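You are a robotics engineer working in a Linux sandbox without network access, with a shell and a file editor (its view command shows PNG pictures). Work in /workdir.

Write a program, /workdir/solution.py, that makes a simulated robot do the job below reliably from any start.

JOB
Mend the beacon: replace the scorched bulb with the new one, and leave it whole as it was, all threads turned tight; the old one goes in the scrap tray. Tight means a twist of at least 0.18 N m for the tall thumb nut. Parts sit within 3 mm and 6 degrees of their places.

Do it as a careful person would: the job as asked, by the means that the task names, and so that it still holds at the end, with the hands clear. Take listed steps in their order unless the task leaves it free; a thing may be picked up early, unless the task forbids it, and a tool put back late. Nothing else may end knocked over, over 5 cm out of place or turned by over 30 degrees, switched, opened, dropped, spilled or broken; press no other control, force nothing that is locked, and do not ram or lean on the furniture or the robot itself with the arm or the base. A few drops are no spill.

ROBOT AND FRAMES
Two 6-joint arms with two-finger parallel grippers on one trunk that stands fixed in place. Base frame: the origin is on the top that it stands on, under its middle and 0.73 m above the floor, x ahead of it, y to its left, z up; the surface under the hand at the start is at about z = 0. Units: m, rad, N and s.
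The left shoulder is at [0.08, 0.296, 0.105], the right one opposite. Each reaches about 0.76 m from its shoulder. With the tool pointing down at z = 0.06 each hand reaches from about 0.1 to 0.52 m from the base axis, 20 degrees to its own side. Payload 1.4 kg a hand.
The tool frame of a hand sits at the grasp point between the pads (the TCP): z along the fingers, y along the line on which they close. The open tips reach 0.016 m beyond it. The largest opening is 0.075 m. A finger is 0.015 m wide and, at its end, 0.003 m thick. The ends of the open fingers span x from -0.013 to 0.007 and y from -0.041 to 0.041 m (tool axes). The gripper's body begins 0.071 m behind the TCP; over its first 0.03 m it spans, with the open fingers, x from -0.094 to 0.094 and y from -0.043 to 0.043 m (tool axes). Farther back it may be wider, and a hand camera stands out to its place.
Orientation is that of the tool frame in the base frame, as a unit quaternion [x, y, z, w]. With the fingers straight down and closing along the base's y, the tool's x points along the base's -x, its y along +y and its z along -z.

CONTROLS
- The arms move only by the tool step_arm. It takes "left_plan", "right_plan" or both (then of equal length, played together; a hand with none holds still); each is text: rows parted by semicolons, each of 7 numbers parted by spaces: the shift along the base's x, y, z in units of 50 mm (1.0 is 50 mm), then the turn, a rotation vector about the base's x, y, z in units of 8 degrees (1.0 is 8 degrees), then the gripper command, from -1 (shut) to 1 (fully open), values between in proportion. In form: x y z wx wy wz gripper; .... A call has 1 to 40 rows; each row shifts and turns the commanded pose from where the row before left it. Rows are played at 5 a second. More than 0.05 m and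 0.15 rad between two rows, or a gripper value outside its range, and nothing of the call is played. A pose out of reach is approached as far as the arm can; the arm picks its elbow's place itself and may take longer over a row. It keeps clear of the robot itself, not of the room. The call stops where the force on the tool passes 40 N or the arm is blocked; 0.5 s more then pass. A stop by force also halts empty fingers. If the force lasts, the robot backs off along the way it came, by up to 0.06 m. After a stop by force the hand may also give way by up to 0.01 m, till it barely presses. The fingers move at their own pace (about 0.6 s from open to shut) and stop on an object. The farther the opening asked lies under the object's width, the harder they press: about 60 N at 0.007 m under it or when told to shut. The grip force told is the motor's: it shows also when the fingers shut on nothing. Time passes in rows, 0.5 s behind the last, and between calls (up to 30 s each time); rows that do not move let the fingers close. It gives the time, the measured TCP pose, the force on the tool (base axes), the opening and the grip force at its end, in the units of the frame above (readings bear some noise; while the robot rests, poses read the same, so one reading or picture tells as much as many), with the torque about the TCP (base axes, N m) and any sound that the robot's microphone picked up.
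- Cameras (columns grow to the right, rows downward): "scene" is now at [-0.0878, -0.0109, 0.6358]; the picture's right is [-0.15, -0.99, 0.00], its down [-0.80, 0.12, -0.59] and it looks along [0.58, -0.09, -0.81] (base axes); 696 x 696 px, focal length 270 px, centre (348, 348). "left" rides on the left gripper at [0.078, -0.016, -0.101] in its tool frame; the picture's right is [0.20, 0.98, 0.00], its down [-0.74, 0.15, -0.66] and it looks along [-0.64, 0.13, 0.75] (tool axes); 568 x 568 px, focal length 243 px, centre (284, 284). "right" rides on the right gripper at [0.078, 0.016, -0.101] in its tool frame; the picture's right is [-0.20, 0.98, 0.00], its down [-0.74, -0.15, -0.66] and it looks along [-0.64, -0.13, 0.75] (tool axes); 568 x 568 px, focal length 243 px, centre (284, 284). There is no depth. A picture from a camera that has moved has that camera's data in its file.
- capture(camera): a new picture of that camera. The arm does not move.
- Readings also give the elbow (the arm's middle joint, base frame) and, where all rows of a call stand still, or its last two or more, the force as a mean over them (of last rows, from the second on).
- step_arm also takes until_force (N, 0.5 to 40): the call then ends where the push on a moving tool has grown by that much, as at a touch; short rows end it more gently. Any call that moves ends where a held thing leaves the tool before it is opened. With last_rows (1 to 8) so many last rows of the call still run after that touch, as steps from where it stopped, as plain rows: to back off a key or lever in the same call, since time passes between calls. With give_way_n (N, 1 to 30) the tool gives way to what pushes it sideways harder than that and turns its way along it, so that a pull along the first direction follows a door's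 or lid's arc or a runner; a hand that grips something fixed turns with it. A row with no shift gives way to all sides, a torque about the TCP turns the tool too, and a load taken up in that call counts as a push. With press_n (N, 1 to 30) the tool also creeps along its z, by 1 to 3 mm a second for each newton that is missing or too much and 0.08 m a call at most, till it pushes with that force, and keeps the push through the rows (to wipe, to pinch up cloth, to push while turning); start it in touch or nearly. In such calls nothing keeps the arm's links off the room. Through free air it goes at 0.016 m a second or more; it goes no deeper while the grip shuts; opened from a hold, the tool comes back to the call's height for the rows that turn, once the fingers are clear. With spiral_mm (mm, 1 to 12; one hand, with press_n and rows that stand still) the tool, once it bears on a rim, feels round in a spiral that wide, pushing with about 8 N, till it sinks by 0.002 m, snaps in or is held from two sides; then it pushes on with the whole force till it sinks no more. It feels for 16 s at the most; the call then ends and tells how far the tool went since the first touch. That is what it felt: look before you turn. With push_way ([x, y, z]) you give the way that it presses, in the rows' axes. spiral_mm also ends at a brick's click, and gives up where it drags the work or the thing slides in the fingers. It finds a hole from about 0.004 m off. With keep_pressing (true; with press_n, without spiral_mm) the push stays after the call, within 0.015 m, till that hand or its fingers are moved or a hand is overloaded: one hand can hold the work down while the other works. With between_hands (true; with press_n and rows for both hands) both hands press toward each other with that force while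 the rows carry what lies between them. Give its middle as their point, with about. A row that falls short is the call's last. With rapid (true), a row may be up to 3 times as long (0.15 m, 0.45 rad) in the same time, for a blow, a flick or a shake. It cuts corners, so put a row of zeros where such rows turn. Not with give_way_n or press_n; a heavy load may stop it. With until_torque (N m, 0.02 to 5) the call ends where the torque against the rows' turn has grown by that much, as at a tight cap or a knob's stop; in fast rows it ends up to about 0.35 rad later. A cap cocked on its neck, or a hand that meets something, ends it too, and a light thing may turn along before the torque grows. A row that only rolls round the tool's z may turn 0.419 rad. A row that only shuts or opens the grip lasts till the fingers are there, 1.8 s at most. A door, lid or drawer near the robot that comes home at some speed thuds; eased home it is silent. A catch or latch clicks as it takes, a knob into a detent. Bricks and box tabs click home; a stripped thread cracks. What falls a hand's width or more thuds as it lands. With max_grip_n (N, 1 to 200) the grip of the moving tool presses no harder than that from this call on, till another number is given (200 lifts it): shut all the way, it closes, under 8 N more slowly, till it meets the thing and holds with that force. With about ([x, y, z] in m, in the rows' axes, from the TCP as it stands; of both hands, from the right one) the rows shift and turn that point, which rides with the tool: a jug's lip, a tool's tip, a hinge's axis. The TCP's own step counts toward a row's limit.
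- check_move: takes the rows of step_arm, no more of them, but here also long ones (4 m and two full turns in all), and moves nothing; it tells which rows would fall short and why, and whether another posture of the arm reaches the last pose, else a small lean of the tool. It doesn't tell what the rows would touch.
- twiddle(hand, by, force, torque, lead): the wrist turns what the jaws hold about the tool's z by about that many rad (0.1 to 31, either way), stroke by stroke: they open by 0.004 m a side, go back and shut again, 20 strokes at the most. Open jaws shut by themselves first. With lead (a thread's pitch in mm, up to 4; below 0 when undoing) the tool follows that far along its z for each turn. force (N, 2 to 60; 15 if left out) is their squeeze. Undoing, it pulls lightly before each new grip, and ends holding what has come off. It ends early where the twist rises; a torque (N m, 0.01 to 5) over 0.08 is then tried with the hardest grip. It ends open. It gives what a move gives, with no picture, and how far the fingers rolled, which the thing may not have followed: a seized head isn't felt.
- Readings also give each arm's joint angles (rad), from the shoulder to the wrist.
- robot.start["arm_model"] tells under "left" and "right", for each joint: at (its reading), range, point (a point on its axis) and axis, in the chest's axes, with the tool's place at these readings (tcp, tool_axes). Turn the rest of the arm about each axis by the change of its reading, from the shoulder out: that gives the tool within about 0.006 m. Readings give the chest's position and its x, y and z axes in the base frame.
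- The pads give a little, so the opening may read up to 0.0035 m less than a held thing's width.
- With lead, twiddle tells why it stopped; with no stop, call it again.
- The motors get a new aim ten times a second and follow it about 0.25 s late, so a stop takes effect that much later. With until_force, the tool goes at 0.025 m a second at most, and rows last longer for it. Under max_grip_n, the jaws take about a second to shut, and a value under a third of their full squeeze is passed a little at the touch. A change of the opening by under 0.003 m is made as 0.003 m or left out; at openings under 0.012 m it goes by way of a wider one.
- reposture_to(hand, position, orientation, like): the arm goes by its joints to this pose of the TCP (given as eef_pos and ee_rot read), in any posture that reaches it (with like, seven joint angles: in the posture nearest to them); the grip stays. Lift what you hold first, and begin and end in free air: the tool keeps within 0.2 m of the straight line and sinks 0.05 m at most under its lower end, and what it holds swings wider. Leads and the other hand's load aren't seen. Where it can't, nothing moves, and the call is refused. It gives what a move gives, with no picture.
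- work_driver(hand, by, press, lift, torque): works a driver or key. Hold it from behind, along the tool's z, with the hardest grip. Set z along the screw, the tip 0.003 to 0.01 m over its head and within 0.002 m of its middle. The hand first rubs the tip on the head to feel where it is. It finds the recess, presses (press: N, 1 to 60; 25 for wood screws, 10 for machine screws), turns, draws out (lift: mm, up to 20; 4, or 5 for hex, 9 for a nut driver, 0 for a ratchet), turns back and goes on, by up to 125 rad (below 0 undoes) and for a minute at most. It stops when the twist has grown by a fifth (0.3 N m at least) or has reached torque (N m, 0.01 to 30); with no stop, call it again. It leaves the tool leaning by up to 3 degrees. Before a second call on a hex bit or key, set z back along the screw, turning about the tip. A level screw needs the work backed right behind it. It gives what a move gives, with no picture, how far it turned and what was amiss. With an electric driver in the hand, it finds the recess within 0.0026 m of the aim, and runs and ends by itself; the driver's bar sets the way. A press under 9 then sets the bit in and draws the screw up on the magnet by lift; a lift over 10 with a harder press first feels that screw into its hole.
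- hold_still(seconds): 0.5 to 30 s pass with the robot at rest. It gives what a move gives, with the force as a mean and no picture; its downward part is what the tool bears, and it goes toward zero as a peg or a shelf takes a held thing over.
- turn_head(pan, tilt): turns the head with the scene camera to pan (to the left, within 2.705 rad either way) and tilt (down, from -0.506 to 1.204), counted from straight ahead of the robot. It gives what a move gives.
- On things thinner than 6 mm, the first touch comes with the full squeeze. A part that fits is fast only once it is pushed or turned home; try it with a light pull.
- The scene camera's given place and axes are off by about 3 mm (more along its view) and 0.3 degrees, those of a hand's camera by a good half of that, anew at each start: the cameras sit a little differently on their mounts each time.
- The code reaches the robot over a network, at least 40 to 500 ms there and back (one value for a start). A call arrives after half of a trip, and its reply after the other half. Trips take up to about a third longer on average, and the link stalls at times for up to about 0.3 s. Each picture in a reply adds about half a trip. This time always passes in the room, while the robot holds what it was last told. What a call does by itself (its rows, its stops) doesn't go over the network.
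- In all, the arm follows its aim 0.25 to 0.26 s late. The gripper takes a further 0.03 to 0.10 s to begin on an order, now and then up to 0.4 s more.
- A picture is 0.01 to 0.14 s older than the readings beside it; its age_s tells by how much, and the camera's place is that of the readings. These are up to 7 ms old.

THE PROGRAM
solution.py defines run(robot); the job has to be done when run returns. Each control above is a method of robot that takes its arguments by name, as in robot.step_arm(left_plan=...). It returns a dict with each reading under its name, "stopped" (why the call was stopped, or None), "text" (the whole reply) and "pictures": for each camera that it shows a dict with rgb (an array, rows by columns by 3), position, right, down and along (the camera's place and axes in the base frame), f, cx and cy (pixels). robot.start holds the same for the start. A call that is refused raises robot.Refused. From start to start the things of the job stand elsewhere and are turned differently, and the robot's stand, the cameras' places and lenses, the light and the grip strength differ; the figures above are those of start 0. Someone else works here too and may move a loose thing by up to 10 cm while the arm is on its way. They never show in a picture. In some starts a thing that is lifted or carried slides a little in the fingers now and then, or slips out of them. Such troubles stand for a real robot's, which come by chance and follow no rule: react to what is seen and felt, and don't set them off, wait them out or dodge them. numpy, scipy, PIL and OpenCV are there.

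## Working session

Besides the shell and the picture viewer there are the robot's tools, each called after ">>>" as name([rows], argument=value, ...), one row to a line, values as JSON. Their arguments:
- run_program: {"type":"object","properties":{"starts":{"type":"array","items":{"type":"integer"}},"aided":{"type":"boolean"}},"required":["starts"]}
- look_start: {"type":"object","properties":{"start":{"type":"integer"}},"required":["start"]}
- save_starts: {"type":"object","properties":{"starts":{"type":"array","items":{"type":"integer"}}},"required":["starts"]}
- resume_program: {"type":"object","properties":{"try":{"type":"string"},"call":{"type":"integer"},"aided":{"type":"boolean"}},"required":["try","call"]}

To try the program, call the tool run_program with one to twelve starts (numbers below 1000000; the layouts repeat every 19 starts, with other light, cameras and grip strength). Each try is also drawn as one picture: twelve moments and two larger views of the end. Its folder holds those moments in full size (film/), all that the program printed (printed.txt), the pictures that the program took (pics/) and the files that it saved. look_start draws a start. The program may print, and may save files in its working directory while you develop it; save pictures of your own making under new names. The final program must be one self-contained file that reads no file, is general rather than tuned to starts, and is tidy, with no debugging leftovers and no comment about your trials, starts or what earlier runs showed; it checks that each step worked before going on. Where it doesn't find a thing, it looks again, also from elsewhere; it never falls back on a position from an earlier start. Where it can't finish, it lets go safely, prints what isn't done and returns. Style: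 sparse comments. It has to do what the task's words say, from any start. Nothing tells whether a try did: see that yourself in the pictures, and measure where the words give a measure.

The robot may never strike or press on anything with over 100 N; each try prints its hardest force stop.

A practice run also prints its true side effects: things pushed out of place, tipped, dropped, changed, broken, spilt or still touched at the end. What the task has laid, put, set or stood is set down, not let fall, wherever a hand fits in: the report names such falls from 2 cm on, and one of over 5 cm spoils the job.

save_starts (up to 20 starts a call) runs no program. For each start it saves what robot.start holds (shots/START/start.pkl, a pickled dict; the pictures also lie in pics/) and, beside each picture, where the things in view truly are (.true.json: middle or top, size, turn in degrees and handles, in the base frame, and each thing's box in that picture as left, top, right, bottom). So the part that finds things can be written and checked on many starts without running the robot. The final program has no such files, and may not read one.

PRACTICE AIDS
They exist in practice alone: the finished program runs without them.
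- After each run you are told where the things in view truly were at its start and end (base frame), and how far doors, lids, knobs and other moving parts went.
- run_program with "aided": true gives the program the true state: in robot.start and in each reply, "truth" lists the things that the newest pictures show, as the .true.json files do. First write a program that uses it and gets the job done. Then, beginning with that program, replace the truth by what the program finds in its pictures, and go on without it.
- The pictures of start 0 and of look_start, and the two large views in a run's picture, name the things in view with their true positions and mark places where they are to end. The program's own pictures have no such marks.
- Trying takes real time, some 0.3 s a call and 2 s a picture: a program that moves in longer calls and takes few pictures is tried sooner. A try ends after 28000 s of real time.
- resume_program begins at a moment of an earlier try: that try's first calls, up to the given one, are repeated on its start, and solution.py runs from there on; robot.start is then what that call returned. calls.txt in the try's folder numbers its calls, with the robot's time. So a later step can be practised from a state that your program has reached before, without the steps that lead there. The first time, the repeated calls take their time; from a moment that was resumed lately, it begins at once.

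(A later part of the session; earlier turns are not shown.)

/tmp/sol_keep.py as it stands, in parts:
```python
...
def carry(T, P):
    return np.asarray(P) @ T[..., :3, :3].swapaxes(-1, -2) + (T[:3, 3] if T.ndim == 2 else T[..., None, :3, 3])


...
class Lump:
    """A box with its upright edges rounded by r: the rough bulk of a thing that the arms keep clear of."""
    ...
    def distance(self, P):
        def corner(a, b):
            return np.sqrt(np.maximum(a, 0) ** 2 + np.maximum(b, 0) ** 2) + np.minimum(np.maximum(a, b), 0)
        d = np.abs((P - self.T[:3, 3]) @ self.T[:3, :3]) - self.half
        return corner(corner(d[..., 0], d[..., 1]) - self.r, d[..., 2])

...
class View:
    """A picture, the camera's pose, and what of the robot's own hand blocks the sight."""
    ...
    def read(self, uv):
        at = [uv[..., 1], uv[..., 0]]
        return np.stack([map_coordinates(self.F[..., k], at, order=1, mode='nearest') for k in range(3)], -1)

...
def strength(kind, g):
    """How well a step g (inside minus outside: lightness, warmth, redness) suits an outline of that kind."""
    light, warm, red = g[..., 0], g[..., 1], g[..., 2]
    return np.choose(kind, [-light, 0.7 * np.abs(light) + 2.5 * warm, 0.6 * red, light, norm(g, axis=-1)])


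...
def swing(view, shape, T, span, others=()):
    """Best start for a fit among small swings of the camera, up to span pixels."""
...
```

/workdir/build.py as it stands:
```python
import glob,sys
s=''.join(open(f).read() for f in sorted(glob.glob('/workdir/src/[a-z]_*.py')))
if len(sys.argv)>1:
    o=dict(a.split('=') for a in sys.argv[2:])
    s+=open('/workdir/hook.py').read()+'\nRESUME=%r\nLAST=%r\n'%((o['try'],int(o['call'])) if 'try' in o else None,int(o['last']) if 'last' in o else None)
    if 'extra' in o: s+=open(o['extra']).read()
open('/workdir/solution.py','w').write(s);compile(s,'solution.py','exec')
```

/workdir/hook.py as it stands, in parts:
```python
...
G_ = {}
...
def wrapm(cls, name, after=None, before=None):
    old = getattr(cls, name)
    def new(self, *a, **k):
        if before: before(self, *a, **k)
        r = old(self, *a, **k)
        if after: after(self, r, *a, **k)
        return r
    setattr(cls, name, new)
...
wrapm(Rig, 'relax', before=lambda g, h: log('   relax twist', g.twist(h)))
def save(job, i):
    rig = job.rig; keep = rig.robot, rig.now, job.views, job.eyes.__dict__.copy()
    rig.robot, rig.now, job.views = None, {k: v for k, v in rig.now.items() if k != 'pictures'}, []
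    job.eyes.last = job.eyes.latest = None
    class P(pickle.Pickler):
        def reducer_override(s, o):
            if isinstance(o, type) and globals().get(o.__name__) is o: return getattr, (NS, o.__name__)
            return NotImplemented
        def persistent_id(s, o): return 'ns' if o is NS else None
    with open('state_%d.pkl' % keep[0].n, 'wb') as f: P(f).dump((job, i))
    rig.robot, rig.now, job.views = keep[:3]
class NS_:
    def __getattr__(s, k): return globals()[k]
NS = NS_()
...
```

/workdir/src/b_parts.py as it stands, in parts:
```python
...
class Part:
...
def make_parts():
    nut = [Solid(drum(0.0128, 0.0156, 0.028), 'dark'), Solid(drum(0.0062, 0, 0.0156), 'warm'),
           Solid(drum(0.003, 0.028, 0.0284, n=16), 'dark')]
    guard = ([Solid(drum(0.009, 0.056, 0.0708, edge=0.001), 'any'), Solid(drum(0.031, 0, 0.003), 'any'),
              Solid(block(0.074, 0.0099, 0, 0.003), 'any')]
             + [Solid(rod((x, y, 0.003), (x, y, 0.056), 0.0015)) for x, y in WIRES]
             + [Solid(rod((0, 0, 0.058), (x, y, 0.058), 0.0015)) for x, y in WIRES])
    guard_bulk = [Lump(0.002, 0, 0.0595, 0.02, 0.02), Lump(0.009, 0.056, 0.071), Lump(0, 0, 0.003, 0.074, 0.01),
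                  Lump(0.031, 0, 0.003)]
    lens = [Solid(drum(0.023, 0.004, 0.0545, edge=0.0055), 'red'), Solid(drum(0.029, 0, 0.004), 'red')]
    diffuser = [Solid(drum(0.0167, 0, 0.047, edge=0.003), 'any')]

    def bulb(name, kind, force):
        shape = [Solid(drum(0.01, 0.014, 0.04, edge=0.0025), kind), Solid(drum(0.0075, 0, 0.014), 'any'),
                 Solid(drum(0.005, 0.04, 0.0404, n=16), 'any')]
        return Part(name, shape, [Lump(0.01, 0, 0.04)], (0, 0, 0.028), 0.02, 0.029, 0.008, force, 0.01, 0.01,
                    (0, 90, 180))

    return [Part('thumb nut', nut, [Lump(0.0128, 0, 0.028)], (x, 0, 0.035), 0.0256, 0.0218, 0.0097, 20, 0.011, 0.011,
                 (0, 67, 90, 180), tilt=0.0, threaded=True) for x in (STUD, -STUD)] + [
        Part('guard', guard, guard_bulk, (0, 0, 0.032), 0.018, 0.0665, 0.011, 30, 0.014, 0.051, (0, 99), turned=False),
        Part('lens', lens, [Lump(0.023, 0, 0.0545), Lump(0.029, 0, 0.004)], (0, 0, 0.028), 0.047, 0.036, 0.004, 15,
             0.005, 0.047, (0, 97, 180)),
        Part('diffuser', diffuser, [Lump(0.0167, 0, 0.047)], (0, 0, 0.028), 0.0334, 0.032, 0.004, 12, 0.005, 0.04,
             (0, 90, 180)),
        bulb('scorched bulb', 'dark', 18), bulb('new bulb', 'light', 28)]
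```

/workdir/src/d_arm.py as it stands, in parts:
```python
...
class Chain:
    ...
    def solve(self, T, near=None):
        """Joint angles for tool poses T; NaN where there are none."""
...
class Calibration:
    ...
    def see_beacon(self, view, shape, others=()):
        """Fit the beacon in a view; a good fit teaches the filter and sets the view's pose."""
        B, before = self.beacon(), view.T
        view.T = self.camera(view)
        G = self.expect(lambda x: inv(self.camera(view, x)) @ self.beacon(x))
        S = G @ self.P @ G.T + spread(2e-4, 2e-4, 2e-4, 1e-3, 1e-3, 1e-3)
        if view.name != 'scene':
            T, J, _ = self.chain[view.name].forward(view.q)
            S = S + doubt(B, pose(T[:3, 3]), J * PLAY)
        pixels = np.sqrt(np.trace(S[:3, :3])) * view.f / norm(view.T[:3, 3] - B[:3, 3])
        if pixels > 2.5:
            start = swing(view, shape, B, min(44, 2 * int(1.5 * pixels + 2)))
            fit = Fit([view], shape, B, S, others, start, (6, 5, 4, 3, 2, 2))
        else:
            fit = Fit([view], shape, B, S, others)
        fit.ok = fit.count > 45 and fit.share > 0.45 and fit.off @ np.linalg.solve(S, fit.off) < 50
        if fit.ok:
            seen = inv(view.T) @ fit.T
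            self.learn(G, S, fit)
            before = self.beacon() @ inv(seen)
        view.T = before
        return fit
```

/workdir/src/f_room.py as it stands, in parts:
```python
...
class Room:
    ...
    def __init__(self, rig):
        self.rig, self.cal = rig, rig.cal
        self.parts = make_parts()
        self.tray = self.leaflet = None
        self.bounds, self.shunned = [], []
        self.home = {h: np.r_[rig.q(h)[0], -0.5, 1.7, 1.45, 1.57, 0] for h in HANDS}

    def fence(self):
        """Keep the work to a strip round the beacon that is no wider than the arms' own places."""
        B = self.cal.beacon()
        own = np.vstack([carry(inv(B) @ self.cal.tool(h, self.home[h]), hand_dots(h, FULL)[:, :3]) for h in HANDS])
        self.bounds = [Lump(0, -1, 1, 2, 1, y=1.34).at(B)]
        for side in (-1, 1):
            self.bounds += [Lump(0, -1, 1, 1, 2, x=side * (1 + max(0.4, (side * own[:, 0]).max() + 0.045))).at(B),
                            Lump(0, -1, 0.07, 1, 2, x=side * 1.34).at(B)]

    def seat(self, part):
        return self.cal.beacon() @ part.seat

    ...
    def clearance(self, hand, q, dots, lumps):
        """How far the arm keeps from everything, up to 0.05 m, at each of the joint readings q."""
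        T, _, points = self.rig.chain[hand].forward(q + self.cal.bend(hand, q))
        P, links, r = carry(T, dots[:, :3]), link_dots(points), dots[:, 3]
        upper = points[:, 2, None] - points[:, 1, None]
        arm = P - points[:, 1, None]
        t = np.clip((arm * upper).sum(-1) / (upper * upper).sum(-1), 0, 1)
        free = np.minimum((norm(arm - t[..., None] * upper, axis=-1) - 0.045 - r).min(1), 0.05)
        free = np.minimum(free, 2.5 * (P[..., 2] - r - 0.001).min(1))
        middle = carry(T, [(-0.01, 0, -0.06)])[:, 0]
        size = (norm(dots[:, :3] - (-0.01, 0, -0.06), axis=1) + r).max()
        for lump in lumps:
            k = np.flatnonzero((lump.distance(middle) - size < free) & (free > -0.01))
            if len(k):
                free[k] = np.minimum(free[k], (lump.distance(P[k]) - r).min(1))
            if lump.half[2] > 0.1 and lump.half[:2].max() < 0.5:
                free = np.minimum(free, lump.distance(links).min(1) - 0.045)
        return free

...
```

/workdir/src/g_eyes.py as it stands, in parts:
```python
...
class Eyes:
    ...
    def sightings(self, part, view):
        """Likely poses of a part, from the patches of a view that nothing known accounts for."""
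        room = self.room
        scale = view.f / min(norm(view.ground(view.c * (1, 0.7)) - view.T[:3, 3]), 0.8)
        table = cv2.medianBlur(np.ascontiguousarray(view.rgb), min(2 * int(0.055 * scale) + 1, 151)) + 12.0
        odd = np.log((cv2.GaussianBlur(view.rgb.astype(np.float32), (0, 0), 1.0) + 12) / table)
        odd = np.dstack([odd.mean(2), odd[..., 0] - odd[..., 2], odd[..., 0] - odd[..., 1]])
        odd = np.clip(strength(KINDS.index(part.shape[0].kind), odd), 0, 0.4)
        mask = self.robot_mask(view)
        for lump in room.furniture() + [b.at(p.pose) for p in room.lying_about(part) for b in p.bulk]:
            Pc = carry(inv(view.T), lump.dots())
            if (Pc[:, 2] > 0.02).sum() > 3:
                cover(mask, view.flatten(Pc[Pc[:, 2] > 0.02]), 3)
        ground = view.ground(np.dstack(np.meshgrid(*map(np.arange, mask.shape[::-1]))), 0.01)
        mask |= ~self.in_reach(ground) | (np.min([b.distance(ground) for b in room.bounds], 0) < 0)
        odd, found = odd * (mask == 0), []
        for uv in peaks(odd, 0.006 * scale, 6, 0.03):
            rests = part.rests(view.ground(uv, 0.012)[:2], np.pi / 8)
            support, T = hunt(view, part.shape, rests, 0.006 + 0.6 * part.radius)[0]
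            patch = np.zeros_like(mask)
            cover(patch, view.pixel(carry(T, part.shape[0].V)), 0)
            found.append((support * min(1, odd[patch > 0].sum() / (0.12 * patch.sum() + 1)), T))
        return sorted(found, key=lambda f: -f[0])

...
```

>>> resume_program(try="019_start2", call=29)

```text
start 2: the program ran to its end; ended at 65 s after 0 calls; force stops 0; side effects: beacon bulb is still touched; picture: runs/020_start2/film.png
truly, at the start (base frame, m): red lens middle [0.24, 0.01, 0.055], turned -90.0 degrees; wire guard middle [0.24, 0.01, 0.067], turned -90.0 degrees; new bulb middle [0.161, -0.125, 0.01], turned -11.0 degrees; tall thumb nut middle [0.24, 0.074, 0.049], turned -90.0 degrees; tall thumb nut middle [0.24, -0.054, 0.049], turned -90.0 degrees; scrap tray inside top [0.35, -0.19, 0.004], turned -90.0 degrees; standby battery middle [0.34, 0.405, 0.029], turned -90.0 degrees; scrap tray middle [0.35, -0.19, 0.013], turned -90.0 degrees; standby battery middle [0.34, 0.465, 0.029], turned -90.0 degrees; red clamp bar middle [0.225, 0.425, 0.005], turned -90.0 degrees; clear fuse cover middle [0.135, 0.43, 0.015], turned -90.0 degrees; leaflet middle [0.516, -0.007, 0.133], turned -89.0 degrees; brass thumb nut middle [0.135, 0.53, 0.009], turned 90.0 degrees; brass thumb nut middle [0.135, 0.59, 0.009], turned 90.0 degrees; leaflet middle [0.529, 0.7, 0.133], turned -90.0 degrees
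truly, at the end (base frame, m): red lens middle [0.24, 0.01, 0.055], turned -90.0 degrees; wire guard middle [0.24, 0.01, 0.067], turned -90.0 degrees; new bulb middle [0.143, -0.014, 0.068], turned -102.0 degrees; tall thumb nut middle [0.24, 0.074, 0.049], turned -90.0 degrees; tall thumb nut middle [0.24, -0.054, 0.049], turned -90.0 degrees; standby battery middle [0.34, 0.405, 0.029], turned -90.0 degrees; red clamp bar middle [0.225, 0.425, 0.005], turned -90.0 degrees; scrap tray middle [0.35, -0.19, 0.013], turned -90.0 degrees; clear fuse cover middle [0.135, 0.43, 0.015], turned -90.0 degrees; standby battery middle [0.34, 0.465, 0.029], turned -90.0 degrees; brass thumb nut middle [0.135, 0.53, 0.009], turned 90.0 degrees; leaflet middle [0.516, -0.007, 0.133], turned -89.0 degrees; brass thumb nut middle [0.135, 0.59, 0.009], turned 90.0 degrees
right_elbow [0.025, -0.409, 0.332]
right_joint angles [1.258, -0.532, 0.0, 2.587, 0.164, 1.532, 0.173]
right_eef_pos [0.1379, -0.0142, 0.0925]
right_contact_force [1.1, 0.2, -0.1]
```

```bash
cd /workdir && python - <<'E'
import re
def sub(f,a,b):
    s=open(f).read(); assert s.count(a)==1,(f,a,s.count(a)); open(f,'w').write(s.replace(a,b))
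sub('src/f_room.py',"self.bounds, self.shunned = [], []","self.bounds, self.walls, self.shunned = [], [], []")
sub('src/f_room.py',"""                            Lump(0, -1, 0.07, 1, 2, x=side * 1.34).at(B)]
""","""                            Lump(0, -1, 0.07, 1, 2, x=side * 1.34).at(B)]
            foot = max(side * carry(inv(B), (*chain.foot, 0))[0] for chain in self.rig.chain.values())
            self.walls += [Lump(0, -1, 1, 1, 2, x=side * (1 + max(0.445, foot + 0.135))).at(B)]
""")
sub('src/f_room.py',"""            if lump.half[2] > 0.1 and lump.half[:2].max() < 0.5:
                free = np.minimum(free, lump.distance(links).min(1) - 0.045)
""","""        for lump in self.walls + [b for b in lumps if b.half[2] > 0.1 and b.half[:2].max() < 0.5]:
            free = np.minimum(free, lump.distance(links).min(1) - 0.045)
""")
sub('src/d_arm.py',"""        if pixels > 2.5:
            start = swing(view, shape, B, min(44, 2 * int(1.5 * pixels + 2)))
            fit = Fit([view], shape, B, S, others, start, (6, 5, 4, 3, 2, 2))
        else:
            fit = Fit([view], shape, B, S, others)
        fit.ok = fit.count > 45 and fit.share > 0.45 and fit.off @ np.linalg.solve(S, fit.off) < 50
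""","""        fit = Fit([view], shape, B, S, others, swing(view, shape, B, min(44, 2 * int(1.5 * pixels + 4))), (6, 5, 4, 3, 2, 2))
        if fit.share < 0.7:
            fit = max(fit, Fit([view], shape, B, S, others), Fit([view], shape, B, S, others, reaches=(10, 8, 6, 4, 3, 2, 2)),
                      key=lambda f: f.merit)
        fit.ok = fit.count > 45 and fit.share > 0.5 and fit.off @ np.linalg.solve(S, fit.off) < 80
""")
sub('src/b_parts.py',"bulb('new bulb', 'light', 28)","bulb('new bulb', 'warm', 28)")
sub('hook.py',"""def save(job, i):
    rig = job.rig; keep = rig.robot, rig.now, job.views, job.eyes.__dict__.copy()
    rig.robot, rig.now, job.views = None, {k: v for k, v in rig.now.items() if k != 'pictures'}, []
    job.eyes.last = job.eyes.latest = None
    class P(pickle.Pickler):
        def reducer_override(s, o):
            if isinstance(o, type) and globals().get(o.__name__) is o: return getattr, (NS, o.__name__)
            return NotImplemented
        def persistent_id(s, o): return 'ns' if o is NS else None
    with open('state_%d.pkl' % keep[0].n, 'wb') as f: P(f).dump((job, i))
    rig.robot, rig.now, job.views = keep[:3]
""","""def thaw(png, d):
    v = View(dict(rgb=cv2.imdecode(png, 1), f=d['f'], cx=0, cy=0, position=np.zeros(3), right=(1, 0, 0), down=(0, 1, 0), along=(0, 0, 1)), d['name'])
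    d['blind'] = cv2.imdecode(d['blind'], 0); v.__dict__.update(d); return v
def store(path, job, what):
    rig = job.rig; keep = rig.robot, rig.now, job.views, job.eyes.__dict__.copy()
    rig.robot, rig.now, job.views = None, {k: v for k, v in rig.now.items() if k != 'pictures'}, []
    job.eyes.last = job.eyes.latest = None
    class P(pickle.Pickler):
        def reducer_override(s, o):
            if (isinstance(o, type) or o is thaw) and globals().get(o.__name__) is o: return getattr, (NS, o.__name__)
            if isinstance(o, View):
                d = {k: v for k, v in o.__dict__.items() if k not in ('rgb', 'F', '_slopes')}; d['blind'] = cv2.imencode('.png', o.blind)[1]
                return thaw, (cv2.imencode('.png', np.ascontiguousarray(o.rgb))[1], d)
            return NotImplemented
        def persistent_id(s, o): return 'ns' if o is NS else None
    with open(path, 'wb') as f: P(f).dump((job, what))
    rig.robot, rig.now, job.views = keep[:3]; job.eyes.__dict__.update(keep[3])
def save(job, i): store('state_%d.pkl' % G_['robot'].n, job, i)
def case(tag):
    def f(e, *a, **k):
        if G_.get('offline'): return
        os.makedirs('cases', exist_ok=True); store('cases/%04d_%s.pkl' % (G_['robot'].n, tag), G_['job'], a)
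    return f
for n_ in ('refind', 'in_hand', 'seated', 'sightings', 'refind_tray'): wrapm(Eyes, n_, before=case(n_))
wrapm(Calibration, 'see_beacon', before=case('beacon'))
wrapm(Job, 'confirm', before=case('confirm'))
""")
sub('src/g_eyes.py',"odd = np.clip(strength(KINDS.index(part.shape[0].kind), odd), 0, 0.4)","odd = np.clip(strength(KINDS.index(part.shape[0].kind.replace('warm', 'light')), odd), 0, 0.4)")
E
cat t_plan.py; python build.py dev
```

```text
from devlib import *
class R:
    def __init__(s,st): s.start=st
def world(n):
    st,T=shot(n);rig=Rig(R(st));room=Room(rig);pl=Planner(room)
    c=T['red lens'][0];rig.cal.x[:3]=*c['centre'][:2],np.radians(c['yaw']);room.fence()
    c=T['scrap tray'][0];room.tray=flat(*c['centre'][:2],np.radians(c['yaw']))
    c=min(T['leaflet'],key=lambda t:abs(t['centre'][1]-rig.cal.x[1]));room.leaflet=flat(*c['centre'][:2],np.radians(c['yaw']))@pose((0,-.091,0))
    for p in room.parts:p.pose=room.seat(p)
    b=room.parts[-1];c=T['new bulb'][0];b.place='table';b.pose=b.laid(about('z',np.radians(c['yaw']))@about('y',np.pi/2),np.array(c['centre'][:2]))
    return rig,room,pl
def desc(T): return f"({T[0,3]:.2f},{T[1,3]:.2f} h{np.degrees(heading(np.cross(T[:3,1],UP))):.0f} t{np.degrees(np.arcsin(-T[2,0])):.0f})"
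def do(room,pl,p,goals,out):
    for g in goals:
        t=time.time();r=pl.taking(p,g)
        if r:
            h,grip=r;c0=pl.reach_cost(h,p,(p.pose@grip)[None],pl.opening(p,grip),pl.rise(p,p.place=='seat'))[0];T0=p.pose@grip;grip=p.squeezed(grip);c,G=pl.placing(h,p,grip,g)
            out.append(f"{p.name[:7]}>{g} {h[0]} {desc(T0)}{c0:.1f}{desc(G@grip)}{c:.1f} {time.time()-t:.0f}s")
            p.taken_from=heading(grip[:3,2]) if p.upright() else 0
            p.pose=G if g=='seat' else p.settled(G);p.place=g if g in('seat','tray') else 'table';return g
    out.append(f'{p.name} FAIL {goals}')
if __name__=='__main__':
  for n in map(int,sys.argv[1:] or range(19)):
    rig,room,pl=world(n);out=[];P=room.parts
    if do(room,pl,P[-1],['stand','lie'],out)=='lie':do(room,pl,P[-1],['stand'],out)
    for p in P[:2]:
        s=pl.sweep(p);out.append(f'sweep {s and (s[0],s[1],np.degrees(s[2:]).round())}')
        p.pose=raised(p.pose,.006);do(room,pl,p,['stand'],out)
    for p in P[2:5]:do(room,pl,p,['stand'],out)
    if do(room,pl,P[5],['tray','between'],out)=='between':do(room,pl,P[5],['tray'],out)
    for p in [P[6],P[4],P[3],P[2],P[0],P[1]]:
        if do(room,pl,p,['seat','between'],out)=='between':do(room,pl,p,['seat'],out)
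    print(n,*(out if len(sys.argv)>1 else [o for o in out if 'FAIL' in o or 'sweep' in o or 'new bul>st' in o or '>lie' in o or 'betw' in o]),sep='\n   ' if len(sys.argv)>1 else ' | ',flush=True)
```

>>> run_program(starts=[2], aided=true)

```text
start 2: the program ran to its end; ended at 2765 s after 935 calls; force stops 0; side effects: none; picture: runs/021_start2/film.png
truly, at the start (base frame, m): red lens middle [0.24, 0.01, 0.055], turned -90.0 degrees; wire guard middle [0.24, 0.01, 0.067], turned -90.0 degrees; new bulb middle [0.161, -0.125, 0.01], turned -11.0 degrees; tall thumb nut middle [0.24, 0.074, 0.049], turned -90.0 degrees; tall thumb nut middle [0.24, -0.054, 0.049], turned -90.0 degrees; scrap tray inside top [0.35, -0.19, 0.004], turned -90.0 degrees; standby battery middle [0.34, 0.405, 0.029], turned -90.0 degrees; scrap tray middle [0.35, -0.19, 0.013], turned -90.0 degrees; standby battery middle [0.34, 0.465, 0.029], turned -90.0 degrees; red clamp bar middle [0.225, 0.425, 0.005], turned -90.0 degrees; clear fuse cover middle [0.135, 0.43, 0.015], turned -90.0 degrees; leaflet middle [0.516, -0.007, 0.133], turned -89.0 degrees; brass thumb nut middle [0.135, 0.53, 0.009], turned 90.0 degrees; brass thumb nut middle [0.135, 0.59, 0.009], turned 90.0 degrees; leaflet middle [0.529, 0.7, 0.133], turned -90.0 degrees
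truly, at the end (base frame, m): red lens middle [0.24, 0.011, 0.055], turned -90.0 degrees; wire guard middle [0.241, 0.011, 0.067], turned -90.0 degrees; tall thumb nut middle [0.24, 0.074, 0.05], turned -77.0 degrees; tall thumb nut middle [0.362, -0.045, 0.013], turned 122.0 degrees; scorched bulb middle [0.353, -0.184, 0.024], turned -28.0 degrees; scrap tray inside top [0.35, -0.19, 0.004], turned -90.0 degrees; standby battery middle [0.34, 0.405, 0.029], turned -90.0 degrees; red clamp bar middle [0.225, 0.425, 0.005], turned -90.0 degrees; clear fuse cover middle [0.135, 0.43, 0.015], turned -90.0 degrees; scrap tray middle [0.35, -0.19, 0.013], turned -90.0 degrees; standby battery middle [0.34, 0.465, 0.029], turned -90.0 degrees; brass thumb nut middle [0.135, 0.53, 0.009], turned 90.0 degrees; brass thumb nut middle [0.135, 0.59, 0.009], turned 90.0 degrees; leaflet middle [0.516, -0.007, 0.133], turned -89.0 degrees
[0 0] == 0 find the things
[5 7] == 1 stand the new bulb up
[35 82] == 2 take off the thumb nut
[73 227] == 3 take off the thumb nut
[103 370] == 4 take off the guard
[120 416] == 5 take off the lens
[138 463] == 6 take off the diffuser
[155 503] == 7 put the scorched bulb in the tray
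[172 540] == 8 fit the new bulb
[175] bring the new bulb to the seat: the new bulb has moved
[213 643] == 9 fit the diffuser
[246 729] == 10 fit the lens
[280 819] == 11 fit the guard
[314 915] == 12 fit and tighten a thumb nut
[368 1110] == 13 fit and tighten a thumb nut
[536] bring the thumb nut to the seat: the thumb nut does not go onto its seat
[758] the nut is not down tight; taking it off to start again
[774] bring the thumb nut to the table: the fingers missed the nut
[786] bring the thumb nut to the table: the fingers missed the nut
[798] bring the thumb nut to the table: the fingers missed the nut
[810] bring the thumb nut to the table: the fingers missed the nut
[822] bring the thumb nut to the table: the fingers missed the nut
[834] bring the thumb nut to the table: the fingers missed the nut
[846] bring the thumb nut to the table: the fingers missed the nut
[858] bring the thumb nut to the table: the fingers missed the nut
[870] bring the thumb nut to the table: the fingers missed the nut
[882] bring the thumb nut to the table: the fingers missed the nut
[894] bring the thumb nut to the table: the fingers missed the nut
[906] bring the thumb nut to the table: the fingers missed the nut
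[918] bring the thumb nut to the table: the fingers missed the nut
[930] bring the thumb nut to the table: the fingers missed the nut
[934] Stopped: could not bring the thumb nut to the table
```

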